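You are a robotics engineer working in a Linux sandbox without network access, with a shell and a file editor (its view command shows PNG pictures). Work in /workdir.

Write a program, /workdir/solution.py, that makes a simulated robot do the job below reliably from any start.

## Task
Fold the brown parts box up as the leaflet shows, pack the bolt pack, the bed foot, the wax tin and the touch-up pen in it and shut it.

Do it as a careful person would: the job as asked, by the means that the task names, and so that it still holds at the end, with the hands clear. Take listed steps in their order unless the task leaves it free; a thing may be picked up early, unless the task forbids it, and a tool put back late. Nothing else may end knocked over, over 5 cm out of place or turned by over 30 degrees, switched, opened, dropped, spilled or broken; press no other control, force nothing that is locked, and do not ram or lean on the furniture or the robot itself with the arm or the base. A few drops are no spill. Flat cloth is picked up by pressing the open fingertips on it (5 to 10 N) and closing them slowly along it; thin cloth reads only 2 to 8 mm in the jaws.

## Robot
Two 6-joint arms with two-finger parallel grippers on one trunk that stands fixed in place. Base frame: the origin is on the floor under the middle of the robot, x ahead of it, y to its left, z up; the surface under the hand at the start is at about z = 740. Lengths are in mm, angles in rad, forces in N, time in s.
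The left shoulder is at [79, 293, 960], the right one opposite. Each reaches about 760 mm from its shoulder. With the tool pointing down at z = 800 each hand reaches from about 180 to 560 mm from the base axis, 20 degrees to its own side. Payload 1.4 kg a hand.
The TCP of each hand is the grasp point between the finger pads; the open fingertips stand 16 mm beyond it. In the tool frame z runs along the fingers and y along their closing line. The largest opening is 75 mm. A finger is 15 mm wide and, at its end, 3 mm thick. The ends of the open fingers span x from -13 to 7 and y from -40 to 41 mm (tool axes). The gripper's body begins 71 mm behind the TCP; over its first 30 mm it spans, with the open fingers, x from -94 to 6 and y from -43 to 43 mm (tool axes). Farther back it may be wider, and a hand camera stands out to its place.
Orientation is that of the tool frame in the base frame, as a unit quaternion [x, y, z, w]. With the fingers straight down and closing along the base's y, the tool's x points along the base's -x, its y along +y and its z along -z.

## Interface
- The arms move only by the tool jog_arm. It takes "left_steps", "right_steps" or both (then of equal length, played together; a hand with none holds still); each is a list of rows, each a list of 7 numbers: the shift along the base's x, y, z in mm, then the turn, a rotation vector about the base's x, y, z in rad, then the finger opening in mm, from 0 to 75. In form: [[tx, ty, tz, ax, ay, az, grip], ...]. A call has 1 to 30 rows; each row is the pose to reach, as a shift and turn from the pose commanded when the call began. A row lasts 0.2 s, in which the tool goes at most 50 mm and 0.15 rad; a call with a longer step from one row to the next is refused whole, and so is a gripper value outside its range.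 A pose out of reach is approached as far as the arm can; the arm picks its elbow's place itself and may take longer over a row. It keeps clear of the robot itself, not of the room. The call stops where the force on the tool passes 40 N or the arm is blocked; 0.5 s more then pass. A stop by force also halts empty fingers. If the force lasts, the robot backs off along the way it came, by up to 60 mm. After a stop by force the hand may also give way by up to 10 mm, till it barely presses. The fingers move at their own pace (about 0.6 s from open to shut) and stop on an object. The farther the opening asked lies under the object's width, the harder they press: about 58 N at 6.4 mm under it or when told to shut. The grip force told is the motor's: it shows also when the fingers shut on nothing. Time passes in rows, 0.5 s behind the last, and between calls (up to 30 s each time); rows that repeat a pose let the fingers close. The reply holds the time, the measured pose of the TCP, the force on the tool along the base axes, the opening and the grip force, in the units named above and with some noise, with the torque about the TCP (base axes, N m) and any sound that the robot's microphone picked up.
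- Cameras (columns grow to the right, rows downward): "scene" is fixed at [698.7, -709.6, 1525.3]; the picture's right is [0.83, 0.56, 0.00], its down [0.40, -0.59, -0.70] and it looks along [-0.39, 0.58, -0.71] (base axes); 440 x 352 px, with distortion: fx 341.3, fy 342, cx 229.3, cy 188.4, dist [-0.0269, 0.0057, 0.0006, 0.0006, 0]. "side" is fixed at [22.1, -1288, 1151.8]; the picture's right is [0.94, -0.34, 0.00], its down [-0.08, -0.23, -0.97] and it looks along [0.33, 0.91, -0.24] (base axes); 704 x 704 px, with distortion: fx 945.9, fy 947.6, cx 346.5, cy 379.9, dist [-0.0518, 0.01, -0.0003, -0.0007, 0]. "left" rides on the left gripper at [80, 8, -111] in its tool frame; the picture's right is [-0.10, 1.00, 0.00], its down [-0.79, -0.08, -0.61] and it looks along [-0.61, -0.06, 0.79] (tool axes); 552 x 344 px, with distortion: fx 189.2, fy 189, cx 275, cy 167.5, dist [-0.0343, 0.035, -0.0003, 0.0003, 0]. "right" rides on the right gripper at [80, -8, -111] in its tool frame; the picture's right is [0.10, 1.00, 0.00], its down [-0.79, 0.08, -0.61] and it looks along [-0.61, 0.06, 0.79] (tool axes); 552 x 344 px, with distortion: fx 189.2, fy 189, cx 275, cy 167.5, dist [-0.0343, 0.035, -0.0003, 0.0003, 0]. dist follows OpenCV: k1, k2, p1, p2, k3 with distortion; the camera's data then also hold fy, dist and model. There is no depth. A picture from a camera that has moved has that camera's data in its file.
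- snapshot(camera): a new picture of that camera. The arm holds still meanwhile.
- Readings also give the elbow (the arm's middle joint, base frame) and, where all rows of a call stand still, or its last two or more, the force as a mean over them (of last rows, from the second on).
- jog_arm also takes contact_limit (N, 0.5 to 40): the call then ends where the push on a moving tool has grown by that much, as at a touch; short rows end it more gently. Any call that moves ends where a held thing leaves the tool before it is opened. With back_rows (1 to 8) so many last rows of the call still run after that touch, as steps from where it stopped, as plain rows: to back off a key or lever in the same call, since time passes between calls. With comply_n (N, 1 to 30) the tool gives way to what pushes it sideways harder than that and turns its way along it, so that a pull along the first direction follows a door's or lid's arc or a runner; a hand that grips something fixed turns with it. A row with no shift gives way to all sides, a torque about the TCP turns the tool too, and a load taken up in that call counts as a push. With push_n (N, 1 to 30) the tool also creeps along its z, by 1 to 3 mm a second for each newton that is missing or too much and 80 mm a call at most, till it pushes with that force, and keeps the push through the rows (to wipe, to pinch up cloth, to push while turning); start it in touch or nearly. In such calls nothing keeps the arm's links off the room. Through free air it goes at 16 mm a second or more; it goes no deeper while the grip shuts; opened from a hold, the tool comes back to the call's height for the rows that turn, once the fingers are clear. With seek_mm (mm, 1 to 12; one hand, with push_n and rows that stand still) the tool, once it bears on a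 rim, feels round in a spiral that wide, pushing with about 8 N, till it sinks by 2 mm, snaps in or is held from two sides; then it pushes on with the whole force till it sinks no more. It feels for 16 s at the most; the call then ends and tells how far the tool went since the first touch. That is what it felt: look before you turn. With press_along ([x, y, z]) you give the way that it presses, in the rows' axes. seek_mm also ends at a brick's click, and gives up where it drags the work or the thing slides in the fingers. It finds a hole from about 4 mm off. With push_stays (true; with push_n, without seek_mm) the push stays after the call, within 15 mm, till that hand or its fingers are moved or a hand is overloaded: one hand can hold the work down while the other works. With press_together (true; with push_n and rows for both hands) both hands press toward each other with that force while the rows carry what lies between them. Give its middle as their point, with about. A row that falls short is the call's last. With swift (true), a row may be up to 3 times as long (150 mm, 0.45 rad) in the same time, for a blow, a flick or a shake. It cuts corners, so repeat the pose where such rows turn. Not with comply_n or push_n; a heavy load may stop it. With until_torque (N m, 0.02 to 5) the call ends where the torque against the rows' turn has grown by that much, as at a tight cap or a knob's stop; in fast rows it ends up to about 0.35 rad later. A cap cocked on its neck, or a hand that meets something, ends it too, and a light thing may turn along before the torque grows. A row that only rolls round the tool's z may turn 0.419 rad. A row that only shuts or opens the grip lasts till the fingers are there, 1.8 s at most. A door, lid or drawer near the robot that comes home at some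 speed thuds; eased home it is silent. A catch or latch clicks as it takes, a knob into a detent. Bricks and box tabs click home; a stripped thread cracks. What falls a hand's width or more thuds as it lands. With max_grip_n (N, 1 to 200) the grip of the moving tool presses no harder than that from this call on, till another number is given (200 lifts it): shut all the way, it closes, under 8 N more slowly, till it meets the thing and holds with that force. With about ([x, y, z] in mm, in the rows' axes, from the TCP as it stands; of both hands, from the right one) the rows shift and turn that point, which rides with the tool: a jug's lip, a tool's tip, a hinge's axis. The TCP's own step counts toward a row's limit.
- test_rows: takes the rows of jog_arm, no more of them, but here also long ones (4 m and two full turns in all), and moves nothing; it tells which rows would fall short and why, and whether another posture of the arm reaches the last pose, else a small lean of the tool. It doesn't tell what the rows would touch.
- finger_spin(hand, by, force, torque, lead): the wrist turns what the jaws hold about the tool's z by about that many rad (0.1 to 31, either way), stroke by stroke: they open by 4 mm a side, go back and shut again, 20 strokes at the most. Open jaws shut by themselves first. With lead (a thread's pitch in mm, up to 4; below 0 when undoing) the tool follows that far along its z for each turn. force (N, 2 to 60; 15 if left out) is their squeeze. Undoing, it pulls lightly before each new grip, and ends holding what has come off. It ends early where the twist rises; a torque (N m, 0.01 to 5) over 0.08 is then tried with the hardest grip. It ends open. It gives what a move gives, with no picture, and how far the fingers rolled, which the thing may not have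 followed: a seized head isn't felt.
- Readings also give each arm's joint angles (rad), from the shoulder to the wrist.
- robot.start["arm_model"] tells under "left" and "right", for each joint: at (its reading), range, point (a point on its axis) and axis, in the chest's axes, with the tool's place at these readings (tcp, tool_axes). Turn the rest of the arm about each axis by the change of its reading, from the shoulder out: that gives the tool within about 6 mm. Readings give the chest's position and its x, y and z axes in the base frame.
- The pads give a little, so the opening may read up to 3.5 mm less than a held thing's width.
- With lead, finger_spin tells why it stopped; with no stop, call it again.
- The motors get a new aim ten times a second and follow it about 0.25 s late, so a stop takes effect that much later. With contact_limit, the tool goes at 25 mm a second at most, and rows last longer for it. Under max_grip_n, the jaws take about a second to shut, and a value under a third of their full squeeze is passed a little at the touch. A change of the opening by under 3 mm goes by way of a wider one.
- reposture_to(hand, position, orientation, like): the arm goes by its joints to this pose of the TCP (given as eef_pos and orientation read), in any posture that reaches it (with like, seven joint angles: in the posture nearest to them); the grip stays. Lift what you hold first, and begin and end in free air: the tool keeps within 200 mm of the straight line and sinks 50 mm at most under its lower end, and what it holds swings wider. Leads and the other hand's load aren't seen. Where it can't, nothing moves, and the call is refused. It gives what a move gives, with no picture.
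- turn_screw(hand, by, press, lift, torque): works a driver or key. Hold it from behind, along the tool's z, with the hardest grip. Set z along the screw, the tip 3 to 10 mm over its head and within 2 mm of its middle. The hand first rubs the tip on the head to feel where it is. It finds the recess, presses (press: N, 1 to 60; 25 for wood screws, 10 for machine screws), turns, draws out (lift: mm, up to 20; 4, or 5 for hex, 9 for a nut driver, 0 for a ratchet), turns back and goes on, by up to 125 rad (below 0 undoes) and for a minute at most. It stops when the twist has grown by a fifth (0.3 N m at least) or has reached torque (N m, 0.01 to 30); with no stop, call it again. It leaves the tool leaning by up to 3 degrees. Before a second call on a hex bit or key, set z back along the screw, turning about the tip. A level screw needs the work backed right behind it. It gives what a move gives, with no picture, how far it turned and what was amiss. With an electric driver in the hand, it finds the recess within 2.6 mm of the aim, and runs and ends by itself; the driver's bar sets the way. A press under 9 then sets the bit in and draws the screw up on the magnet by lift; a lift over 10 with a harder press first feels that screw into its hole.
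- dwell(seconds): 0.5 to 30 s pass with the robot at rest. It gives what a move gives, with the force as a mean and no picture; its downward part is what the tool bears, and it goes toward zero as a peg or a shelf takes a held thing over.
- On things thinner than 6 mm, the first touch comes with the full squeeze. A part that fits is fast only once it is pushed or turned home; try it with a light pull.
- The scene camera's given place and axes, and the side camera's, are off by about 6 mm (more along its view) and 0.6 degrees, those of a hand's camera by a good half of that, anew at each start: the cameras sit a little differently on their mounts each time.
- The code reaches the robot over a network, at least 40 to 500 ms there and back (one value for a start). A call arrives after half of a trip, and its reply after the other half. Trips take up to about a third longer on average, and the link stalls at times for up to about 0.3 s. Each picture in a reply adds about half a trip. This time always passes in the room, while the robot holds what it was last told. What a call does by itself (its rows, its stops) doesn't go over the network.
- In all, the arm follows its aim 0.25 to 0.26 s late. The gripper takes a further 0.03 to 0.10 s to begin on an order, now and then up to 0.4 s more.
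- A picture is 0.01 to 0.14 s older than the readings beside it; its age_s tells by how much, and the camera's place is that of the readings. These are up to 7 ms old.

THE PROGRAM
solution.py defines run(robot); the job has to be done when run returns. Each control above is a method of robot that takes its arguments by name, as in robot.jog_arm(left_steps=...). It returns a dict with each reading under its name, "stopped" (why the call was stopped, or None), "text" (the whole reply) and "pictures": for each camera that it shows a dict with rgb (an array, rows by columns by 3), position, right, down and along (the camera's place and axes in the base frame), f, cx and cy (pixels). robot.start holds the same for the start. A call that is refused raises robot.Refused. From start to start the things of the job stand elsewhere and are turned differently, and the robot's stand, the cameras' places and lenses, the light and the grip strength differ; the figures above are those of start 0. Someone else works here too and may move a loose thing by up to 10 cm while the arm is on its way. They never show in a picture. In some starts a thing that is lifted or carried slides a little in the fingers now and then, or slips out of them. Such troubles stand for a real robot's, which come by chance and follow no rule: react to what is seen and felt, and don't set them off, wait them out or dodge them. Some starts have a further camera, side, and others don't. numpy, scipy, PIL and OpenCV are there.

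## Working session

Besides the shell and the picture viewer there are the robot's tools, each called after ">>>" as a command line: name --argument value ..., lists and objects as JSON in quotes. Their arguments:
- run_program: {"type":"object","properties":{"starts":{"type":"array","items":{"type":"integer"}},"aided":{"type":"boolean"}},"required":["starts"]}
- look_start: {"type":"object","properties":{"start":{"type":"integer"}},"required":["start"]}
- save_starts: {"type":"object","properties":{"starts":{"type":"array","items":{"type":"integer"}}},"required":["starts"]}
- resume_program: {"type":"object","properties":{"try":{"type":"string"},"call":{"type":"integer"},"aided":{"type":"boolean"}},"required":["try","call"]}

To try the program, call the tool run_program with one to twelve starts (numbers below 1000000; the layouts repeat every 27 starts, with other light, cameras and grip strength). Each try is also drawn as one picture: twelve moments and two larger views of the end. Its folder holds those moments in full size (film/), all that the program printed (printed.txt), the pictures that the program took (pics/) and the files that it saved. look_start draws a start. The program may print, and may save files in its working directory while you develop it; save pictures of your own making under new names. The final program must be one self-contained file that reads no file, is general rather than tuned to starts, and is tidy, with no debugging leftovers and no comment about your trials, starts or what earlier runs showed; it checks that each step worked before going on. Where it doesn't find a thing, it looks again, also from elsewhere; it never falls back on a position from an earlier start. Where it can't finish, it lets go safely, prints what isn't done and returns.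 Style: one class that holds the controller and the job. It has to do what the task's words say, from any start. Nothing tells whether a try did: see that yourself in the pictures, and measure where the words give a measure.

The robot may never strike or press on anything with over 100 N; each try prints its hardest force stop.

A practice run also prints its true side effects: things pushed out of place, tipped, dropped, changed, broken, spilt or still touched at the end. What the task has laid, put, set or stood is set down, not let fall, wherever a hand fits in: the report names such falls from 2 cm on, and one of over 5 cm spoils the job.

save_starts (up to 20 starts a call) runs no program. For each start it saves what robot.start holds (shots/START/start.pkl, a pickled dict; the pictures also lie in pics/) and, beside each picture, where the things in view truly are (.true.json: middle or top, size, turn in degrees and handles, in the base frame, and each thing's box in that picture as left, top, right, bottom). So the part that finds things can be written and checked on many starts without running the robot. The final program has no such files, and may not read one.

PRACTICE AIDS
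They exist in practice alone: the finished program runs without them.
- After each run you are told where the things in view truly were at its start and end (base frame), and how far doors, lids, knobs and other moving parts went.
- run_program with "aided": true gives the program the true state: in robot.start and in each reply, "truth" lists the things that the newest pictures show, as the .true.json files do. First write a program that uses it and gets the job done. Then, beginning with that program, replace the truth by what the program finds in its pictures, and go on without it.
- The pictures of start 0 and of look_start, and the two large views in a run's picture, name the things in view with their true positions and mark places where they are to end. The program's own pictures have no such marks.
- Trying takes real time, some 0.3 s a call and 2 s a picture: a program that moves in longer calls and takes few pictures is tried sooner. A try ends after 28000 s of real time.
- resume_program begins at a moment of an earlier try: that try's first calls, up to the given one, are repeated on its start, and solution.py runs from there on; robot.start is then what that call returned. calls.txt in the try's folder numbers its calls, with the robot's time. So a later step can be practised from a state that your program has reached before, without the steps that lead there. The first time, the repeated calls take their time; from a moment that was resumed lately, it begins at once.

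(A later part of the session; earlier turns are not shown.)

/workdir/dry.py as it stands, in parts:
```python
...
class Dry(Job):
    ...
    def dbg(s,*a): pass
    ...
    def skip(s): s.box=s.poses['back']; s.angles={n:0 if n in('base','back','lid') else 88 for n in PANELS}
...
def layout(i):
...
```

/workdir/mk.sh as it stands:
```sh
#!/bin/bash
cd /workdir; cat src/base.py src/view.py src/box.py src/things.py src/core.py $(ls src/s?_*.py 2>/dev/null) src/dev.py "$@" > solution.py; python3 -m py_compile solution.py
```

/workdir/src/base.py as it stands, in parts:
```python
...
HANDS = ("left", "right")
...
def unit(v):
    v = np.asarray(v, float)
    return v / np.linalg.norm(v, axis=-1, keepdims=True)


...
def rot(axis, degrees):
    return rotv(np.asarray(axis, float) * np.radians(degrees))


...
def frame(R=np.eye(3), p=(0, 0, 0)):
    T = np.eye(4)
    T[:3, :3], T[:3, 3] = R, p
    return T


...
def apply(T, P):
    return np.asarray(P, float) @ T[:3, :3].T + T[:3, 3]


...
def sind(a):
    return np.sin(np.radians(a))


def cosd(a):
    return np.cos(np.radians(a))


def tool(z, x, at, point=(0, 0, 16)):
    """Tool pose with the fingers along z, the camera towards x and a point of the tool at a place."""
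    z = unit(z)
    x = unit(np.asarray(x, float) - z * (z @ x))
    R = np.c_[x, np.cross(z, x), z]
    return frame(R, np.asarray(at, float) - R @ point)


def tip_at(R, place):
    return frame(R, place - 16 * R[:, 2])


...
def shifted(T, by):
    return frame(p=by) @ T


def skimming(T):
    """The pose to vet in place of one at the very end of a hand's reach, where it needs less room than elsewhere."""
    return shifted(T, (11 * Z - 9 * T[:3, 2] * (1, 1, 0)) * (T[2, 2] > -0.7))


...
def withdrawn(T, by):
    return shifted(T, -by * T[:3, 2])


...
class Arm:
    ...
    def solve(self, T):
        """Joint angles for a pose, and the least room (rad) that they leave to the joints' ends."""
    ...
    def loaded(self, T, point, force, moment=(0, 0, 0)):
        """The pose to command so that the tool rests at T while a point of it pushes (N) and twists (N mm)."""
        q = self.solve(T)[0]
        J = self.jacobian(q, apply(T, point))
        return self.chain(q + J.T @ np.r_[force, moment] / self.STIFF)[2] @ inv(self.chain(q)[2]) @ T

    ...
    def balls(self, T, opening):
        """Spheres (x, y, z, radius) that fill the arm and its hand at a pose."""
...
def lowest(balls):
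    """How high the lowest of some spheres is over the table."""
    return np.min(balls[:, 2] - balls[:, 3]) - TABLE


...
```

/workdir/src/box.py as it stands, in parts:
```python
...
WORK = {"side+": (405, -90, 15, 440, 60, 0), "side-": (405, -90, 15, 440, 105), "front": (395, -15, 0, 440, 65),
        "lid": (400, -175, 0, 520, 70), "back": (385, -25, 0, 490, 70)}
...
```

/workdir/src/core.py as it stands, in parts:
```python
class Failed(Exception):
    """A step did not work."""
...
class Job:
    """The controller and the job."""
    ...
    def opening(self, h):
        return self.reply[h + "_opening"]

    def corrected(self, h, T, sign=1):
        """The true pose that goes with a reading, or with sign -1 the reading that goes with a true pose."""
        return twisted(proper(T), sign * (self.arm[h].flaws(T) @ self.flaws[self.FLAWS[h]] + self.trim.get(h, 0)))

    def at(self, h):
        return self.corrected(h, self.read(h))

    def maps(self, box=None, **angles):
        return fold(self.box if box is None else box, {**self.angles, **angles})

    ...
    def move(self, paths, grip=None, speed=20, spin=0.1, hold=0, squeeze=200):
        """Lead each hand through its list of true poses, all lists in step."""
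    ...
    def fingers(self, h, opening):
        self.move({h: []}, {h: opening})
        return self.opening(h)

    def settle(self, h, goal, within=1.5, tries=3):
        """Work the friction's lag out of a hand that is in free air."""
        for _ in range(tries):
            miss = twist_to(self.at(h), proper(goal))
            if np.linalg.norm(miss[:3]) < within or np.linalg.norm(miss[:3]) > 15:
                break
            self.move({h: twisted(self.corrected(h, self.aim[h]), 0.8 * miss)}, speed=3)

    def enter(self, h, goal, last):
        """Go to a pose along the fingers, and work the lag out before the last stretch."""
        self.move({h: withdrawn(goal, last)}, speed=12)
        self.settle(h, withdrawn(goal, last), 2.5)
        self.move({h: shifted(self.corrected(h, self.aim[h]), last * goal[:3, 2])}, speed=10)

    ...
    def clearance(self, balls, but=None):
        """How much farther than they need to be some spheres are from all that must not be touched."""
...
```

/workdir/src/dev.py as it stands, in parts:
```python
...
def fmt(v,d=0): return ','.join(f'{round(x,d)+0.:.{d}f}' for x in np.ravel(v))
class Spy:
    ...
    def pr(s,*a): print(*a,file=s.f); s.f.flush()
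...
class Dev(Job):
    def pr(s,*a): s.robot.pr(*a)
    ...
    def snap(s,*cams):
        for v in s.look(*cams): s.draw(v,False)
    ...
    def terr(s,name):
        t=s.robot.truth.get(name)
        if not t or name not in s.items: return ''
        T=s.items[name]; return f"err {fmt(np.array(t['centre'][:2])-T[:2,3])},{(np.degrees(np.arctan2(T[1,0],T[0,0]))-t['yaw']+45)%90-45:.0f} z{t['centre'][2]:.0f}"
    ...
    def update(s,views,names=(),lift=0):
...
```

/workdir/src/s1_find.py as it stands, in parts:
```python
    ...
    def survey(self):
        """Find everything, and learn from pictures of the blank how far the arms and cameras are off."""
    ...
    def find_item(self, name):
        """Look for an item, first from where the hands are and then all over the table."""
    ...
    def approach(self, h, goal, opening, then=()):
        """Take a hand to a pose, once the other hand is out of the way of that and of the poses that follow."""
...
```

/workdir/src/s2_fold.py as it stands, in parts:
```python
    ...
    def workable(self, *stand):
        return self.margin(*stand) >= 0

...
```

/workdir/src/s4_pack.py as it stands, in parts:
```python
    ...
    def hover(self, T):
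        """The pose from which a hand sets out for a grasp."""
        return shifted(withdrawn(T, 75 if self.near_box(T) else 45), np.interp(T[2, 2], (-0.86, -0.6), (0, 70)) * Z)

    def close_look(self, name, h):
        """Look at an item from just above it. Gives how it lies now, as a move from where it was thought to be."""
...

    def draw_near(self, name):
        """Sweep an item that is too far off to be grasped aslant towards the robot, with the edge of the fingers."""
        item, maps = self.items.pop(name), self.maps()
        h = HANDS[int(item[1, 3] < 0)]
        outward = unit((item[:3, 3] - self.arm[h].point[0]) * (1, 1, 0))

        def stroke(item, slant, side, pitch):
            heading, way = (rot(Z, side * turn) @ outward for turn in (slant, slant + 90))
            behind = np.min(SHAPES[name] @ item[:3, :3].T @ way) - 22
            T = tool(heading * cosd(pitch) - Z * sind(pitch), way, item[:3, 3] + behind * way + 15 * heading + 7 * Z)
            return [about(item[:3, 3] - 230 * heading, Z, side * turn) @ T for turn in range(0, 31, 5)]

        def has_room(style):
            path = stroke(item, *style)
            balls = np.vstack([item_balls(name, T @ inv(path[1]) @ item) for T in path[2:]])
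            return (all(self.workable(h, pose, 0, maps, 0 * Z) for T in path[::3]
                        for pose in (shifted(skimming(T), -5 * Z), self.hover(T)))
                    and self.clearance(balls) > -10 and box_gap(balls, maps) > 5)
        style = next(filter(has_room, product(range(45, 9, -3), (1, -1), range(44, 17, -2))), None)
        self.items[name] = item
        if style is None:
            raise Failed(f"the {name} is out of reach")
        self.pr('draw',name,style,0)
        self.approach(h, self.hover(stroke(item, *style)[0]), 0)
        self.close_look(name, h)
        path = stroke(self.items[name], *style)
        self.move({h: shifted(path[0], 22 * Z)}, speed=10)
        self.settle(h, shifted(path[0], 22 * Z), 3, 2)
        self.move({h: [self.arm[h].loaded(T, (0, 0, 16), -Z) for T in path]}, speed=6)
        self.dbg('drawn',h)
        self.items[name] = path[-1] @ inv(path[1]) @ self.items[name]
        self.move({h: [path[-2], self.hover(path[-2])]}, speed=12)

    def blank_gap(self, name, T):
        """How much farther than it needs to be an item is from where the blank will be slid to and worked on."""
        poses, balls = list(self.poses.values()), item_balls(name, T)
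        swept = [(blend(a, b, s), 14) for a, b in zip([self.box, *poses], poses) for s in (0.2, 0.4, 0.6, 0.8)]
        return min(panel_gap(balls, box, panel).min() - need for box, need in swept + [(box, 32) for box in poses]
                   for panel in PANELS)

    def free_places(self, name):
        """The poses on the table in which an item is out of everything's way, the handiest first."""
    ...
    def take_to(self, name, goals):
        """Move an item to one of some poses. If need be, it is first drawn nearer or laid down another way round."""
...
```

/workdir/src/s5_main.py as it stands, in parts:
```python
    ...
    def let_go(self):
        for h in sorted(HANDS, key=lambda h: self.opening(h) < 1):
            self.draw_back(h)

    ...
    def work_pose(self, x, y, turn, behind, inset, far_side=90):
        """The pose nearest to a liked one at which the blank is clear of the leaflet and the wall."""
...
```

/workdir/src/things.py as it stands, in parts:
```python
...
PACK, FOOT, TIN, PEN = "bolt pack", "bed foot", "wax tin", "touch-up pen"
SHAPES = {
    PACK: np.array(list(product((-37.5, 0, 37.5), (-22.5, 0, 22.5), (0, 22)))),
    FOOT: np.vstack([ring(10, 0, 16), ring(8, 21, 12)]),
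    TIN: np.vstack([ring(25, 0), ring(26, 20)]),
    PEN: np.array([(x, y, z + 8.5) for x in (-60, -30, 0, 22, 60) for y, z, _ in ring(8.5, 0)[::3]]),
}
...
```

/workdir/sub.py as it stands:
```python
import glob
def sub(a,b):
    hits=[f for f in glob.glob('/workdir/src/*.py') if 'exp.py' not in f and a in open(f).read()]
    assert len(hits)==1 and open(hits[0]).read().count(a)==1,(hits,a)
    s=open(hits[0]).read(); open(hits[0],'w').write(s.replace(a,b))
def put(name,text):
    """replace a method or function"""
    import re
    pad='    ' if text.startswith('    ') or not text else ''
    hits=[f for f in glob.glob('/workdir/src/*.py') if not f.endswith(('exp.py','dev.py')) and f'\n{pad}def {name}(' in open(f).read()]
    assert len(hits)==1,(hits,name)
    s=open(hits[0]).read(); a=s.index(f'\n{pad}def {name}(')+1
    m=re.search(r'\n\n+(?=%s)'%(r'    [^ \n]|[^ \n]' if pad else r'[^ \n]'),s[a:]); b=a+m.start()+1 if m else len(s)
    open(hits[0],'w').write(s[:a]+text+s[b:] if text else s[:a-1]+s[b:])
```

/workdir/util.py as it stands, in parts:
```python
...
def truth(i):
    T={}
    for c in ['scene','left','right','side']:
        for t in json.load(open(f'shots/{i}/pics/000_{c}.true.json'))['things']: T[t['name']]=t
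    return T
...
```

```bash
cd /workdir && cat > t34.py <<'E'
from dry import *
for L,name in ((8,PACK),(10,FOOT),(23,TIN)):
    j=layout(L); j.poses={n:j.work_pose(*l) for n,l in WORK.items()}; j.skip(); j.angles.update(back=42,lid=15)
    item=j.items.pop(name); maps=j.maps(); h=HANDS[int(item[1,3]<0)]; arm=j.arm[h]
    outward=unit((item[:3,3]-arm.point[0])*(1,1,0)); print(L,item[:2,3],j.leaflet[:2,3],j.wall)
    for slant in (10,16,22,28):
      for side in (1,-1):
        o=[]
        for pitch in (34,30,26,22,18):
          for dip in (0,):
            heading,way=(rot(Z,side*t)@outward for t in (slant,slant+90))
            behind=np.min(SHAPES[name]@item[:3,:3].T@way)-22
            T=tool(heading*cosd(pitch)-Z*sind(pitch),way-dip*Z,item[:3,3]+behind*way+15*heading+7*Z)
            q,r=arm.solve(T); b=arm.balls(T,0); b=b[b[:,3]>5]; k=np.argmin(b[:,2]-b[:,3])
            o.append(f'p{pitch}: r{r*100:.0f} low{lowest(b):.0f}(r{b[k,3]:.0f}) cl{j.clearance(b):.0f}')
        print(slant,side,' | '.join(o))
E
python3 t34.py
```

```text
8 [ 776. -351.] [780.  38.] 688.0
10 1 p34: r-24 low16(r7) cl65 | p30: r-17 low10(r17) cl61 | p26: r-11 low3(r17) cl57 | p22: r-8 low-3(r17) cl53 | p18: r-6 low-10(r17) cl48
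10 -1 p34: r-25 low16(r7) cl-1 | p30: r-18 low10(r17) cl-2 | p26: r-13 low3(r17) cl-3 | p22: r-9 low-3(r17) cl-4 | p18: r-7 low-10(r17) cl-5
16 1 p34: r-40 low16(r7) cl66 | p30: r-33 low10(r17) cl62 | p26: r-27 low3(r17) cl58 | p22: r-24 low-3(r17) cl53 | p18: r-22 low-10(r17) cl49
16 -1 p34: r-43 low16(r7) cl-11 | p30: r-36 low10(r17) cl-12 | p26: r-30 low3(r17) cl-13 | p22: r-27 low-3(r17) cl-13 | p18: r-25 low-10(r17) cl-14
22 1 p34: r-58 low16(r7) cl66 | p30: r-52 low10(r17) cl62 | p26: r-46 low3(r17) cl58 | p22: r-43 low-3(r17) cl54 | p18: r-40 low-10(r17) cl50
22 -1 p34: r-61 low16(r7) cl-18 | p30: r-54 low10(r17) cl-20 | p26: r-49 low3(r17) cl-21 | p22: r-45 low-3(r17) cl-22 | p18: r-43 low-10(r17) cl-22
28 1 p34: r-79 low16(r7) cl67 | p30: r-72 low10(r17) cl63 | p26: r-67 low3(r17) cl59 | p22: r-63 low-3(r17) cl55 | p18: r-61 low-10(r17) cl51
28 -1 p34: r-80 low16(r7) cl-21 | p30: r-73 low10(r17) cl-22 | p26: r-68 low3(r17) cl-23 | p22: r-64 low-3(r17) cl-24 | p18: r-62 low-10(r17) cl-26
10 [ 763. -470.] [ 804. -214.] 488.0
10 1 p34: r-26 low16(r7) cl59 | p30: r-19 low10(r17) cl55 | p26: r-14 low3(r17) cl51 | p22: r-10 low-3(r17) cl46 | p18: r-8 low-10(r17) cl41
10 -1 p34: r-25 low16(r7) cl22 | p30: r-18 low10(r17) cl22 | p26: r-13 low3(r17) cl21 | p22: r-9 low-3(r17) cl21 | p18: r-8 low-10(r17) cl20
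16 1 p34: r-42 low16(r7) cl59 | p30: r-35 low10(r17) cl55 | p26: r-30 low3(r17) cl51 | p22: r-26 low-3(r17) cl46 | p18: r-24 low-10(r17) cl42
16 -1 p34: r-41 low16(r7) cl15 | p30: r-34 low10(r17) cl15 | p26: r-28 low3(r17) cl14 | p22: r-25 low-3(r17) cl12 | p18: r-23 low-10(r17) cl10
22 1 p34: r-60 low16(r7) cl60 | p30: r-53 low10(r17) cl56 | p26: r-48 low3(r17) cl52 | p22: r-44 low-3(r17) cl47 | p18: r-42 low-10(r17) cl43
22 -1 p34: r-57 low16(r7) cl4 | p30: r-50 low10(r17) cl3 | p26: r-45 low3(r17) cl2 | p22: r-41 low-3(r17) cl-0 | p18: r-39 low-10(r17) cl-2
28 1 p34: r-78 low16(r7) cl60 | p30: r-71 low10(r17) cl57 | p26: r-66 low3(r17) cl52 | p22: r-62 low-3(r17) cl48 | p18: r-60 low-10(r17) cl44
28 -1 p34: r-74 low16(r7) cl-7 | p30: r-68 low10(r17) cl-8 | p26: r-62 low3(r17) cl-10 | p22: r-58 low-3(r17) cl-12 | p18: r-56 low-10(r17) cl-14
23 [778. 403.] [696.  14.] 613.0
10 1 p34: r-26 low16(r7) cl-10 | p30: r-19 low10(r17) cl-11 | p26: r-13 low3(r17) cl-12 | p22: r-10 low-3(r17) cl-13 | p18: r-8 low-10(r17) cl-13
10 -1 p34: r-26 low16(r7) cl25 | p30: r-19 low10(r17) cl25 | p26: r-13 low3(r17) cl24 | p22: r-10 low-3(r17) cl24 | p18: r-8 low-10(r17) cl24
16 1 p34: r-41 low16(r7) cl-14 | p30: r-34 low10(r17) cl-16 | p26: r-29 low3(r17) cl-17 | p22: r-25 low-3(r17) cl-18 | p18: r-23 low-10(r17) cl-19
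16 -1 p34: r-41 low16(r7) cl17 | p30: r-34 low10(r17) cl17 | p26: r-29 low3(r17) cl16 | p22: r-25 low-3(r17) cl15 | p18: r-23 low-10(r17) cl16
22 1 p34: r-58 low16(r7) cl-17 | p30: r-51 low10(r17) cl-18 | p26: r-46 low3(r17) cl-20 | p22: r-42 low-3(r17) cl-21 | p18: r-40 low-10(r17) cl-22
22 -1 p34: r-58 low16(r7) cl12 | p30: r-51 low10(r17) cl10 | p26: r-46 low3(r17) cl8 | p22: r-42 low-3(r17) cl7 | p18: r-40 low-10(r17) cl7
28 1 p34: r-76 low16(r7) cl-24 | p30: r-69 low10(r17) cl-27 | p26: r-64 low3(r17) cl-30 | p22: r-60 low-3(r17) cl-33 | p18: r-58 low-10(r17) cl-37
28 -1 p34: r-76 low16(r7) cl5 | p30: r-69 low10(r17) cl2 | p26: r-64 low3(r17) cl-0 | p22: r-60 low-3(r17) cl-2 | p18: r-58 low-10(r17) cl-4
```

```bash
cd /workdir && cat > x.py <<'E'
VERBOSE=('grasp','drawn')
def main(j):
    j.survey()
    def rad(n): return np.linalg.norm(abs(j.items[n][:2,3])-(60,300))
    name=max(j.items,key=rad); h=HANDS[int(j.items[name][1,3]<0)]; arm=j.arm[h]
    def tr(): t=j.robot.truth[name]; return np.array([*t['centre'],t['yaw']])
    def out(): return unit((j.items[name][:3,3]-arm.point[0])*(1,1,0))
    def edge(roll,op,p=34):
        R=tool(out()*cosd(p)-Z*sind(p),-Z,Z)[:3,:3]@rot(Z,roll); pt=np.array([7,np.sign(R[2,1])*op/2,16])
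        return frame(R,apply(j.items[name],(0,0,SHAPES[name][:,2].max()))-R@pt),pt
    j.approach(h,j.hover(edge(20,45)[0]),45)
    for roll,op,press in ((20,48,2),(-20,48,3.5),(12,75,3.5)):
        j.close_look(name,h); a=tr(); T,pt=edge(roll,op); way=-14*out()
        j.move({h:shifted(T,15*Z)},{h:op},speed=8); j.settle(h,shifted(T,15*Z),3,2)
        j.move({h:arm.loaded(T,pt,-press*Z)},speed=4); p0=apply(j.at(h),pt); j.snap(h); b=tr()
        j.move({h:arm.loaded(shifted(T,way),pt,-press*Z+unit(way))},speed=3); p1=apply(j.at(h),pt); j.snap(h); c=tr()
        j.move({h:[shifted(j.at(h),25*Z),j.hover(T)]},speed=12); j.snap(h)
        j.pr(j.robot.n,'edge',roll,op,press,'at',fmt((p0-a[:3])@out()),'z',fmt(p0[2]-740),fmt(p1[2]-740),'hand moved',fmt((p1-p0)@out()),'item',fmt([(x-a)[:3]@out() for x in (b,c,tr())]),fmt(tr()[2:]-a[2:]))
    if name==PACK: return
    for short,sq in ((6,5),(10,5),(14,5),(6,15),(10,15),(2,200),(6,200)):
        j.close_look(name,h); a=tr(); T=tool(out()*cosd(35)-Z*sind(35),-Z,j.items[name][:3,3]-short*out()+14*Z)
        j.move({h:j.hover(T)},{h:75}); j.enter(h,T,45); j.settle(h,T,2,2); p0=apply(j.at(h),(0,0,16)); j.snap(h)
        j.move({h:[]},{h:0},hold=3,squeeze=sq); g=j.opening(h); j.snap(h); b=tr()
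        j.move({h:shifted(j.corrected(h,j.aim[h]),-12*out())},speed=3,squeeze=sq); g2=j.opening(h); j.snap(h); c=tr()
        j.fingers(h,75); j.move({h:j.hover(T)},speed=12)
        j.pr(j.robot.n,'pinch',short,sq,'at',fmt((p0-a[:3])@out()),'z',fmt(p0[2]-740),'g',g,g2,'item',fmt([(x-a)[:3]@out() for x in (b,c)]),'yaw',fmt([a[3],c[3]]))
        j.items[name][:2,3]=c[:2]
E
./mk.sh x.py
```

```text
(no output)
```

>>> run_program --starts '[8,10,23,50]' --aided true

```text
start 8: the program ran to its end; ended at 121 s after 57 calls; force stops 0; side effects: none; picture: runs/081_start8/film.png
truly, at the start (base frame, mm): brown parts box middle [503.0, -5.0, 741.0], turned 27.0 degrees; bolt pack middle [776.0, -351.0, 751.0], turned 103.0 degrees; brown parts box inside top [503.0, -4.0, 743.0], turned 27.0 degrees; bed foot middle [409.0, -373.0, 751.0], turned 28.0 degrees; wax tin middle [696.0, 442.0, 750.0], turned -170.0 degrees; touch-up pen middle [588.0, 345.0, 749.0], turned 97.0 degrees; brown parts box lid middle [395.0, 208.0, 741.0], turned to -0.0 degrees (shut 90.0, open 0.0); brown parts box left lid wing middle [298.0, 163.0, 741.0], turned to 0.0 degrees (shut 90.0, open 0.0); brown parts box back wall middle [448.0, 104.0, 741.0], turned to -0.0 degrees (shut 90.0, open 0.0); brown parts box left back ear middle [344.0, 50.0, 741.0], turned to 0.0 degrees (shut 90.0, open 0.0); brown parts box lid flap middle [344.0, 308.0, 741.0], turned to 0.0 degrees (shut 90.0, open 0.0); brown parts box right lid wing middle [489.0, 260.0, 741.0], turned to 0.0 degrees (shut 90.0, open 0.0); brown parts box right back ear middle [553.0, 156.0, 741.0], turned to 0.0 degrees (shut 90.0, open 0.0); brown parts box left side middle [399.0, -58.0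, 741.0], turned to 0.0 degrees (shut 90.0, open 0.0); brown parts box left front ear middle [455.0, -168.0, 741.0], turned to -0.0 degrees (shut 90.0, open 0.0); brown parts box right side middle [608.0, 48.0, 741.0], turned to 0.0 degrees (shut 90.0, open 0.0)
truly, at the end (base frame, mm): brown parts box middle [503.0, -5.0, 741.0], turned 27.0 degrees; bolt pack middle [775.0, -351.0, 751.0], turned 103.0 degrees; brown parts box inside top [503.0, -4.0, 743.0], turned 27.0 degrees; bed foot middle [409.0, -373.0, 751.0], turned 28.0 degrees; wax tin middle [696.0, 442.0, 750.0], turned -170.0 degrees; touch-up pen middle [588.0, 345.0, 749.0], turned 97.0 degrees; brown parts box lid middle [395.0, 208.0, 741.0], turned to -0.0 degrees (shut 90.0, open 0.0); sealed parcel middle [940.0, -444.0, 821.0], turned -94.0 degrees; brown parts box lid flap middle [344.0, 308.0, 741.0], turned to 0.0 degrees (shut 90.0, open 0.0); sealed parcel middle [940.0, -440.0, 767.0], turned -87.0 degrees; brown parts box left lid wing middle [298.0, 163.0, 741.0], turned to 0.0 degrees (shut 90.0, open 0.0); brown parts box right lid wing middle [489.0, 260.0, 741.0], turned to 0.0 degrees (shut 90.0, open 0.0); brown parts box back wall middle [448.0, 104.0, 741.0], turned to -0.0 degrees (shut 90.0, open 0.0); brown parts box inner wall middle [585.0, -165.0, 741.0], turned to -0.0 degrees (shut 90.0, open 0.0); brown parts box left back ear middle [344.0, 50.0, 741.0], turned to 0.0 degrees (shut 90.0, open 0.0); brown parts box right back ear middle [553.0, 156.0, 741.0], turned to 0.0 degrees (shut 90.0, open 0.0)
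truly, parts that move: brown parts box lid turns from 90 (shut) to 0 (open) degrees: -0 at the start, -0 to -0 on the way, -0 at the end; brown parts box left lid wing turns from 90 (shut) to 0 (open) degrees: 0 at the start, 0 to 0 on the way, 0 at the end; brown parts box back wall turns from 90 (shut) to 0 (open) degrees: -0 at the start, -0 to -0 on the way, -0 at the end; brown parts box left back ear turns from 90 (shut) to 0 (open) degrees: 0 at the start, 0 to 0 on the way, 0 at the end; brown parts box lid flap turns from 90 (shut) to 0 (open) degrees: 0 at the start, 0 to 0 on the way, 0 at the end; brown parts box right lid wing turns from 90 (shut) to 0 (open) degrees: 0 at the start, 0 to 0 on the way, 0 at the end; brown parts box right back ear turns from 90 (shut) to 0 (open) degrees: 0 at the start, 0 to 0 on the way, 0 at the end; brown parts box left side turns from 90 (shut) to 0 (open) degrees: 0 at the start, 0 to 0 on the way, 0 at the end

start 10: the program ran to its end; ended at 90 s after 42 calls; force stops 1, the hardest at 40 N; side effects: bed foot is still touched; picture: runs/081_start10/film.png
truly, at the start (base frame, mm): brown parts box middle [478.0, -180.0, 741.0], turned -8.0 degrees; bolt pack middle [397.0, -425.0, 751.0], turned 130.0 degrees; brown parts box inside top [479.0, -178.0, 743.0], turned -8.0 degrees; bed foot middle [763.0, -470.0, 751.0], turned -43.0 degrees; wax tin middle [545.0, 379.0, 750.0], turned -124.0 degrees; touch-up pen middle [516.0, 283.0, 749.0], turned 73.0 degrees; brown parts box left lid wing middle [406.0, 75.0, 741.0], turned to 0.0 degrees (shut 90.0, open 0.0); brown parts box left back ear middle [380.0, -43.0, 741.0], turned to 0.0 degrees (shut 90.0, open 0.0); brown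 parts box lid middle [512.0, 57.0, 741.0], turned to 0.0 degrees (shut 90.0, open 0.0); brown parts box lid flap middle [528.0, 168.0, 741.0], turned to 0.0 degrees (shut 90.0, open 0.0); brown parts box back wall middle [496.0, -59.0, 741.0], turned to -0.0 degrees (shut 90.0, open 0.0); brown parts box left side middle [362.0, -164.0, 741.0], turned to 0.0 degrees (shut 90.0, open 0.0); brown parts box left front ear middle [345.0, -285.0, 741.0], turned to -0.0 degrees (shut 90.0, open 0.0); brown parts box inner wall middle [453.0, -358.0, 741.0], turned to 0.0 degrees (shut 90.0, open 0.0); brown parts box right lid wing middle [619.0, 45.0, 741.0], turned to 0.0 degrees (shut 90.0, open 0.0); brown parts box wall top middle [457.0, -330.0, 741.0], turned to -0.0 degrees (shut 90.0, open 0.0)
truly, at the end (base frame, mm): brown parts box middle [478.0, -180.0, 741.0], turned -8.0 degrees; bolt pack middle [397.0, -425.0, 751.0], turned 130.0 degrees; brown parts box inside top [479.0, -178.0, 743.0], turned -8.0 degrees; bed foot middle [763.0, -470.0, 751.0], turned -43.0 degrees; wax tin middle [545.0, 379.0, 750.0], turned -124.0 degrees; touch-up pen middle [516.0, 283.0, 749.0], turned 73.0 degrees; brown parts box right front ear middle [577.0, -318.0, 741.0], turned to -0.0 degrees (shut 90.0, open 0.0); sealed parcel middle [940.0, -590.0, 767.0], turned -87.0 degrees; sealed parcel middle [940.0, -594.0, 821.0], turned -94.0 degrees; brown parts box left lid wing middle [406.0, 75.0, 741.0], turned to 0.0 degrees (shut 90.0, open 0.0); leaflet middle [892.0, -201.0, 873.0], turned -85.0 degrees; brown parts box lid flap middle [528.0, 168.0, 741.0], turned to 0.0 degrees (shut 90.0, open 0.0); brown parts box right side middle [594.0, -196.0, 741.0],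 turned to 0.0 degrees (shut 90.0, open 0.0); brown parts box inner wall middle [453.0, -358.0, 741.0], turned to 0.0 degrees (shut 90.0, open 0.0); brown parts box wall top middle [457.0, -330.0, 741.0], turned to -0.0 degrees (shut 90.0, open 0.0); brown parts box lid middle [512.0, 57.0, 741.0], turned to 0.0 degrees (shut 90.0, open 0.0)
truly, parts that move: brown parts box left lid wing turns from 90 (shut) to 0 (open) degrees: 0 at the start, 0 to 0 on the way, 0 at the end; brown parts box left back ear turns from 90 (shut) to 0 (open) degrees: 0 at the start, 0 to 0 on the way, 0 at the end; brown parts box lid turns from 90 (shut) to 0 (open) degrees: 0 at the start, 0 to 0 on the way, 0 at the end; brown parts box lid flap turns from 90 (shut) to 0 (open) degrees: 0 at the start, 0 to 0 on the way, 0 at the end; brown parts box back wall turns from 90 (shut) to 0 (open) degrees: -0 at the start, -0 to -0 on the way, -0 at the end; brown parts box left side turns from 90 (shut) to 0 (open) degrees: 0 at the start, 0 to 0 on the way, 0 at the end; brown parts box left front ear turns from 90 (shut) to 0 (open) degrees: -0 at the start, -0 to -0 on the way, -0 at the end; brown parts box inner wall turns from 90 (shut) to 0 (open) degrees: 0 at the start, 0 to 0 on the way, 0 at the end

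start 23: the program ran to its end; ended at 216 s after 154 calls; force stops 0; side effects: none; picture: runs/081_start23/film.png
truly, at the start (base frame, mm): brown parts box middle [507.0, -58.0, 741.0], turned 2.0 degrees; bolt pack middle [514.0, -434.0, 751.0], turned -30.0 degrees; brown parts box inside top [506.0, -56.0, 743.0], turned 2.0 degrees; bed foot middle [378.0, -322.0, 751.0], turned 94.0 degrees; wax tin middle [778.0, 403.0, 750.0], turned -121.0 degrees; touch-up pen middle [455.0, 452.0, 749.0], turned 62.0 degrees; brown parts box left front ear middle [395.0, -185.0, 741.0], turned to -0.0 degrees (shut 90.0, open 0.0); brown parts box left side middle [389.0, -63.0, 741.0], turned to 0.0 degrees (shut 90.0, open 0.0); brown parts box front wall middle [512.0, -180.0, 741.0], turned to -0.0 degrees (shut 90.0, open 0.0); brown parts box left back ear middle [384.0, 59.0, 741.0], turned to 0.0 degrees (shut 90.0, open 0.0); brown parts box wall top middle [513.0, -209.0, 741.0], turned to -0.0 degrees (shut 90.0, open 0.0); brown parts box inner wall middle [514.0, -237.0, 741.0], turned to 0.0 degrees (shut 90.0, open 0.0); brown parts box lid flap middle [492.0, 293.0, 741.0], turned to 0.0 degrees (shut 90.0, open 0.0); brown parts box back wall middle [501.0, 64.0, 741.0], turned to -0.0 degrees (shut 90.0, open 0.0); brown parts box left lid wing middle [389.0, 180.0, 741.0], turned to 0.0 degrees (shut 90.0, open 0.0); brown parts box right front ear middle [629.0, -175.0, 741.0], turned to -0.0 degrees (shut 90.0, open 0.0)
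truly, at the end (base frame, mm): brown parts box middle [507.0, -58.0, 741.0], turned 2.0 degrees; bolt pack middle [514.0, -434.0, 751.0], turned -30.0 degrees; brown parts box inside top [506.0, -56.0, 743.0], turned 2.0 degrees; bed foot middle [378.0, -322.0, 751.0], turned 94.0 degrees; wax tin middle [738.0, 402.0, 750.0], turned -152.0 degrees; touch-up pen middle [455.0, 452.0, 749.0], turned 62.0 degrees; brown parts box left front ear middle [395.0, -185.0, 741.0], turned to -0.0 degrees (shut 90.0, open 0.0); brown parts box right lid wing middle [603.0, 189.0, 741.0], turned to 0.0 degrees (shut 90.0, open 0.0); brown parts box lid flap middle [492.0, 293.0, 741.0], turned to 0.0 degrees (shut 90.0, open 0.0); brown parts box inner wall middle [514.0, -237.0, 741.0], turned to 0.0 degrees (shut 90.0, open 0.0); brown parts box wall top middle [513.0, -209.0, 741.0], turned to -0.0 degrees (shut 90.0, open 0.0); brown parts box front wall middle [512.0, -180.0, 741.0], turned to -0.0 degrees (shut 90.0, open 0.0); brown parts box left side middle [389.0, -63.0, 741.0], turned to 0.0 degrees (shut 90.0, open 0.0); brown parts box lid middle [496.0, 181.0, 741.0], turned to 0.0 degrees (shut 90.0, open 0.0); brown parts box right front ear middle [629.0, -175.0, 741.0], turned to -0.0 degrees (shut 90.0, open 0.0); brown parts box right back ear middle [618.0, 69.0, 741.0], turned to 0.0 degrees (shut 90.0, open 0.0)
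truly, parts that move: brown parts box left front ear turns from 90 (shut) to 0 (open) degrees: -0 at the start, -0 to -0 on the way, -0 at the end; brown parts box left side turns from 90 (shut) to 0 (open) degrees: 0 at the start, 0 to 0 on the way, 0 at the end; brown parts box front wall turns from 90 (shut) to 0 (open) degrees: -0 at the start, -0 to -0 on the way, -0 at the end; brown parts box left back ear turns from 90 (shut) to 0 (open) degrees: 0 at the start, 0 to 0 on the way, 0 at the end; brown parts box wall top turns from 90 (shut) to 0 (open) degrees: -0 at the start, -0 to -0 on the way, -0 at the end; brown parts box inner wall turns from 90 (shut) to 0 (open) degrees: 0 at the start, 0 to 0 on the way, 0 at the end; brown parts box lid flap turns from 90 (shut) to 0 (open) degrees: 0 at the start, 0 to 0 on the way, 0 at the end; brown parts box back wall turns from 90 (shut) to 0 (open) degrees: -0 at the start, -0 to -0 on the way, -0 at the end

start 50: the program ran to its end; ended at 271 s after 149 calls; force stops 0; side effects: none; picture: runs/081_start50/film.png
truly, at the start (base frame, mm): brown parts box middle [507.0, -58.0, 741.0], turned 2.0 degrees; bolt pack middle [514.0, -434.0, 751.0], turned -30.0 degrees; brown parts box inside top [506.0, -56.0, 743.0], turned 2.0 degrees; bed foot middle [378.0, -322.0, 751.0], turned 94.0 degrees; wax tin middle [778.0, 403.0, 750.0], turned -121.0 degrees; touch-up pen middle [455.0, 452.0, 749.0], turned 62.0 degrees; brown parts box left front ear middle [395.0, -185.0, 741.0], turned to -0.0 degrees (shut 90.0, open 0.0); brown parts box left side middle [389.0, -63.0, 741.0], turned to 0.0 degrees (shut 90.0, open 0.0); brown parts box front wall middle [512.0, -180.0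, 741.0], turned to -0.0 degrees (shut 90.0, open 0.0); brown parts box wall top middle [513.0, -209.0, 741.0], turned to -0.0 degrees (shut 90.0, open 0.0); brown parts box left back ear middle [384.0, 59.0, 741.0], turned to 0.0 degrees (shut 90.0, open 0.0); brown parts box inner wall middle [514.0, -237.0, 741.0], turned to 0.0 degrees (shut 90.0, open 0.0); brown parts box lid flap middle [492.0, 293.0, 741.0], turned to 0.0 degrees (shut 90.0, open 0.0); brown parts box back wall middle [501.0, 64.0, 741.0], turned to -0.0 degrees (shut 90.0, open 0.0); brown parts box left lid wing middle [389.0, 180.0, 741.0], turned to 0.0 degrees (shut 90.0, open 0.0); brown parts box right front ear middle [629.0, -175.0, 741.0], turned to -0.0 degrees (shut 90.0, open 0.0)
truly, at the end (base frame, mm): brown parts box middle [507.0, -58.0, 741.0], turned 2.0 degrees; bolt pack middle [514.0, -434.0, 751.0], turned -30.0 degrees; brown parts box inside top [506.0, -56.0, 743.0], turned 2.0 degrees; bed foot middle [378.0, -322.0, 751.0], turned 94.0 degrees; wax tin middle [713.0, 399.0, 750.0], turned -123.0 degrees; touch-up pen middle [455.0, 452.0, 749.0], turned 62.0 degrees; brown parts box left front ear middle [395.0, -185.0, 741.0], turned to -0.0 degrees (shut 90.0, open 0.0); brown parts box lid flap middle [492.0, 293.0, 741.0], turned to 0.0 degrees (shut 90.0, open 0.0); brown parts box right lid wing middle [603.0, 189.0, 741.0], turned to 0.0 degrees (shut 90.0, open 0.0); brown parts box inner wall middle [514.0, -237.0, 741.0], turned to 0.0 degrees (shut 90.0, open 0.0); brown parts box wall top middle [513.0, -209.0, 741.0], turned to -0.0 degrees (shut 90.0, open 0.0); brown parts box front wall middle [512.0, -180.0, 741.0], turned to -0.0 degrees (shut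 90.0, open 0.0); brown parts box left side middle [389.0, -63.0, 741.0], turned to 0.0 degrees (shut 90.0, open 0.0); brown parts box lid middle [496.0, 181.0, 741.0], turned to 0.0 degrees (shut 90.0, open 0.0); brown parts box right back ear middle [618.0, 69.0, 741.0], turned to 0.0 degrees (shut 90.0, open 0.0); brown parts box right front ear middle [629.0, -175.0, 741.0], turned to -0.0 degrees (shut 90.0, open 0.0)
truly, parts that move: brown parts box left front ear turns from 90 (shut) to 0 (open) degrees: -0 at the start, -0 to -0 on the way, -0 at the end; brown parts box left side turns from 90 (shut) to 0 (open) degrees: 0 at the start, 0 to 0 on the way, 0 at the end; brown parts box front wall turns from 90 (shut) to 0 (open) degrees: -0 at the start, -0 to -0 on the way, -0 at the end; brown parts box wall top turns from 90 (shut) to 0 (open) degrees: -0 at the start, -0 to -0 on the way, -0 at the end; brown parts box left back ear turns from 90 (shut) to 0 (open) degrees: 0 at the start, 0 to 0 on the way, 0 at the end; brown parts box inner wall turns from 90 (shut) to 0 (open) degrees: 0 at the start, 0 to 0 on the way, 0 at the end; brown parts box lid flap turns from 90 (shut) to 0 (open) degrees: 0 at the start, 0 to 0 on the way, 0 at the end; brown parts box back wall turns from 90 (shut) to 0 (open) degrees: -0 at the start, -0 to -0 on the way, -0 at the end
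```

```bash
cd /workdir && for s in 8 10 23 50; do echo "--- $s"; cut -c1-190 runs/081_start$s/log.txt | grep -v ' obs '; done
```

```text
--- 8
close bolt pack 2,-12,1 err 4,7,1 z751
40 edge 20 48 2 at -5 z 21 21 hand moved -13 item 0,0,-1 0,0
close bolt pack 0,1,0 err 3,7,1 z751
48 edge -20 48 3.5 at -4 z 20 21 hand moved -13 item 0,0,0 0,0
close bolt pack 2,4,0 err 1,3,1 z751
57 edge 12 75 3.5 at -3 z 20 20 hand moved -12 item 0,0,0 0,0
--- 10
close bed foot 5,-2,6 err -2,0,-2 z751
39 edge 20 48 2 at 4 z 22 22 hand moved -13 item 0,0,0 0,0
close bed foot 3,-4,15 err -6,4,13 z751
  !! 42 ['stopped in row 16 (right hand): the force on the tool passed its limit at 40 N (the readings are from after the stop); the command']
GAVE UP Failed('a hand met something')
--- 23
close wax tin 5,15,0 err 0,-5,-15 z750
41 edge 20 48 2 at -6 z 19 20 hand moved -7 item 0,0,0 0,0
close wax tin 2,-2,0 err -3,-2,-15 z750
51 edge -20 48 3.5 at -6 z 19 18 hand moved -5 item 0,0,0 0,0
close wax tin 2,3,0 err -4,-5,-15 z750
61 edge 12 75 3.5 at -7 z 19 18 hand moved -3 item 0,0,0 0,0
close wax tin -1,-2,0 err -3,-3,-16 z750
75 pinch 6 5 at -9 z 13 g 48.5 48.5 item 1,-9 yaw -121,-120
close wax tin 2,4,0 err -2,-4,-17 z750
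87 pinch 10 5 at -8 z 13 g 49.5 49.5 item 0,-9 yaw -120,-120
close wax tin 2,3,0 err -2,-3,-17 z750
99 pinch 14 5 at -11 z 14 g 29.3 0.2 item 14,17 yaw -120,-147
close wax tin 4,4,0 err -4,-4,10 z750
114 pinch 6 15 at -8 z 14 g 47.5 47.4 item 3,-9 yaw -147,-153
close wax tin 2,3,0 err -2,-3,16 z750
128 pinch 10 15 at -6 z 14 g 48.7 48.7 item 0,-9 yaw -153,-153
close wax tin 2,4,0 err -2,-4,16 z750
141 pinch 2 200 at 1 z 13 g 50.2 50.2 item -1,-11 yaw -153,-152
close wax tin 2,2,0 err -2,-2,15 z750
154 pinch 6 200 at -4 z 15 g 49.2 49.2 item 0,-10 yaw -152,-152
--- 50
close wax tin 16,19,0 err -11,-5,30 z750
40 edge 20 48 2 at -1 z 26 25 hand moved -1 item 0,0,0 0,0
close wax tin 3,-2,0 err -13,-3,31 z750
48 edge -20 48 3.5 at -2 z 24 24 hand moved -2 item 0,0,0 0,0
close wax tin 1,4,0 err -14,-7,31 z750
56 edge 12 75 3.5 at -3 z 24 25 hand moved 0 item 0,0,0 0,0
close wax tin -5,-4,0 err -10,-3,31 z750
71 pinch 6 5 at -7 z 13 g 48.8 48.8 item 0,-10 yaw -121,-121
close wax tin 14,3,0 err -14,-3,31 z750
85 pinch 10 5 at 1 z 14 g 51.1 51.1 item 0,-8 yaw -121,-122
close wax tin 16,5,0 err -16,-5,31 z750
98 pinch 14 5 at 3 z 13 g 51.0 50.8 item -1,-10 yaw -122,-122
close wax tin 13,4,0 err -13,-4,31 z750
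111 pinch 6 15 at 8 z 13 g 50.7 50.7 item 0,-10 yaw -122,-122
close wax tin 15,4,0 err -15,-4,31 z750
123 pinch 10 15 at 5 z 13 g 50.7 50.7 item 1,-7 yaw -122,-122
close wax tin 9,5,0 err -9,-5,31 z750
137 pinch 2 200 at 9 z 12 g 50.2 50.2 item -1,-13 yaw -122,-122
close wax tin 12,3,0 err -12,-3,31 z750
149 pinch 6 200 at 6 z 15 g 49.9 49.9 item 1,-7 yaw -122,-123
```

```bash
cd /workdir && python3 - <<'E'
import sys; sys.path.insert(0,'/workdir')
from sub import *
put('draw_near','''    def draw_near(self, name):
        """Drag in an item that is too far off to be grasped: in a light pinch or, if it is too wide, by its far edge."""
        item, maps = self.items[name], self.maps()
        h = HANDS[int(item[1, 3] < 0)]
        outward = unit((item[:3, 3] - self.arm[h].point[0]) * (1, 1, 0))
        wide = np.ptp(apply(item, SHAPES[name]) @ np.cross(outward, Z)) > 64
        opening, way = 0 if wide else 75, -45 * outward

        def hold(short, pitch, roll):
            T, R = self.items[name], tool(outward * cosd(pitch) - Z * sind(pitch), -Z, Z)[:3, :3] @ rot(Z, roll)
            if not wide:
                return tip_at(R, T[:3, 3] + (6 - short) * outward + 14 * Z)
            size, across = SHAPES[name].max(0), outward @ T[:3, :2]
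            end = np.array([-np.sign(across[0]) * (size[0] - 14), 0])
            edge = np.min((size[:2] - end * np.sign(across)) / (abs(across) + 1e-6))
            return tip_at(R, apply(T, (*end, size[2])) + edge * outward + R @ (-7, 0, 21 - short))

        def has_room(style):
            return all(self.workable(h, shifted(T, by), opening, maps, 0 * Z) for by in (0, way)
                       for T in (shifted(skimming(hold(*style)), (0 if wide else 6) * Z), self.hover(hold(*style))))
        styles = product(range(0, 16, 3), range(45, 21, -2), (0, 30, -30, 45, -45) if wide else (0,))
        style = next(filter(has_room, styles), None)
        if style is None:
            raise Failed(f"the {name} is out of reach")
        self.pr('draw',name,style,0)
        self.approach(h, self.hover(hold(*style)), 75)
        self.close_look(name, h)
        T = hold(*style)
        near = shifted(T, 18 * Z) if wide else withdrawn(T, 40)
        self.move({h: near}, {h: opening}, speed=10)
        self.settle(h, near, 3, 2)
        path = [self.arm[h].loaded(shifted(T, by), (0, 0, 16), -2.5 * wide * Z) for by in (0, way)]
        self.move({h: path[0]}, speed=5)
        if not wide:
            self.settle(h, T, 2, 2)
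            self.move({h: []}, {h: 0}, hold=3, squeeze=5)
        self.move({h: path[1]}, speed=4, squeeze=5)
        self.dbg('drawn',h)
        self.items[name] = shifted(self.items[name], way)
        self.fingers(h, opening)
        self.move({h: [shifted(self.at(h), 25 * Z), self.hover(shifted(T, way))]}, {h: [opening, 75]}, speed=12)
''')
E
cat > x.py <<'E'
VERBOSE=('grasp','drawn')
def carry(s,name,h,grasp,goal):
    s.pr('carry',name,h,'pitch',fmt(np.degrees(np.arcsin(-grasp[2,2]))),fmt(apply(grasp,(0,0,16))),fmt(goal[:2,3])); Job.carry(s,name,h,grasp,goal)
Dev.carry=carry
def main(j):
    j.survey()
    j.poses={'a':j.box}
    def rad(n): return np.linalg.norm(abs(j.items[n][:2,3])-(60,300))
    for name in [n for n in j.items if rad(n)>600]:
        for k in range(3):
            try:
                j.take_to(name,list(islice(j.free_places(name),64))); j.find_item(name); j.pr('done',name,fmt(j.items[name][:2,3]),j.terr(name)); break
            except Failed as e: j.pr(name,e); j.let_go()
E
cp x.py x_far.py; ./mk.sh x.py; for l in 8 10 23 1; do echo $l; done | xargs -P2 -I{} sh -c 'STOP=8 LATE=1 python3 dry.py {}'; cat t31.py; grep -h -A14 'shutting the lid' runs/078_start123/log.txt | cut -c1-200
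```

```text
10 pack>420,-460  pen>600,260 pack>461,-25 drawfoot@0:3,33,0 foot>480,-460 foot>367,-58  tin>367,11  pen>416,-25 t=286 n=131 cpu=17
8 foot>420,-460  pen>510,410 drawpack@0:3,25,45 drawpack@0:0,41,45 drawpack@0:0,45,0 pack>510,-460 pack>466,-25 foot>372,-58  tin>450,530  tin>372,11  pen>421,-25 t=338 n=156 cpu=33
23 pack>450,-460 foot>360,-460 pack>433,-25 foot>339,-58 draw tin@0:6,33,0  tin>570,350  tin>339,11  pen>388,-25 t=293 n=132 cpu=24
1 pack>480,-460  pen>390,440 pack>433,-25 foot>480,-460 foot>339,-58  tin>339,11  pen>388,-25 t=273 n=127 cpu=24
from util import *
import glob,re
for d in sorted(glob.glob('runs/07[2-9]_start*'))+sorted(glob.glob('runs/0[89]*_start*')):
    t=open(d+'/log.txt').read()
    if ' pressed ' not in t and 'shutting' not in t: continue
    C=[]
    with open(d+'/log.pkl','rb') as f:
        while 1:
            try: C.append(pickle.load(f))
            except EOFError: break
    M=int(re.search(r'== shutting the lid #0 M(\d+)',t)[1])
    cur={};pre=None
    for c in C:
        if c['n']>M+4 and pre is None: pre=dict(cur)
        for x in c['r'].get('truth') or []:
            if 'now' in x: cur[x['name'][16:]]=x['now']
    K=['left lid wing','right lid wing','lid flap','left side','right side','left back ear','right back ear','back wall','lid']
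    print(d[5:],'pre',[round(pre.get(k,0),1) for k in K],'\n      end',[round(cur.get(k,0),1) for k in K])
== shutting the lid #0 M968 t=1462 real=1434 cpu=110
stance left 12 z 0.2,-0.9,-0.4 cam -0.7,-0.4,0.5
con r 0.93 1,0,2
996 half r tip -46,-90,25 g 8.8/51 | dB -8,3,0,0 back=90 be-=90 flap=90 lid=40 w-=87
1006 obs 0.73 box 398,-18,0 mv 4,-11,1 err -7,-1,0,1 top=88(79) lid=74(75)
1012 down r tip 1,-82,61 g 0.0/39 | dB -7,-1,0,1 back=88 flap=128 inner=99 lid=84 w+=88
1017 pressed r tip -7,-160,101 g 0.0/39 | dB -7,-2,0,0 back=91 be-=94 flap=89 lid=92
1026 obs 0.94 box 400,-22,1 mv 2,-4,0 err -7,0,-1,0 top=88(80) inner=92(99) back=88(87) lid=89(90)
== END #0 M1022 t=1584 real=1535 cpu=117
```

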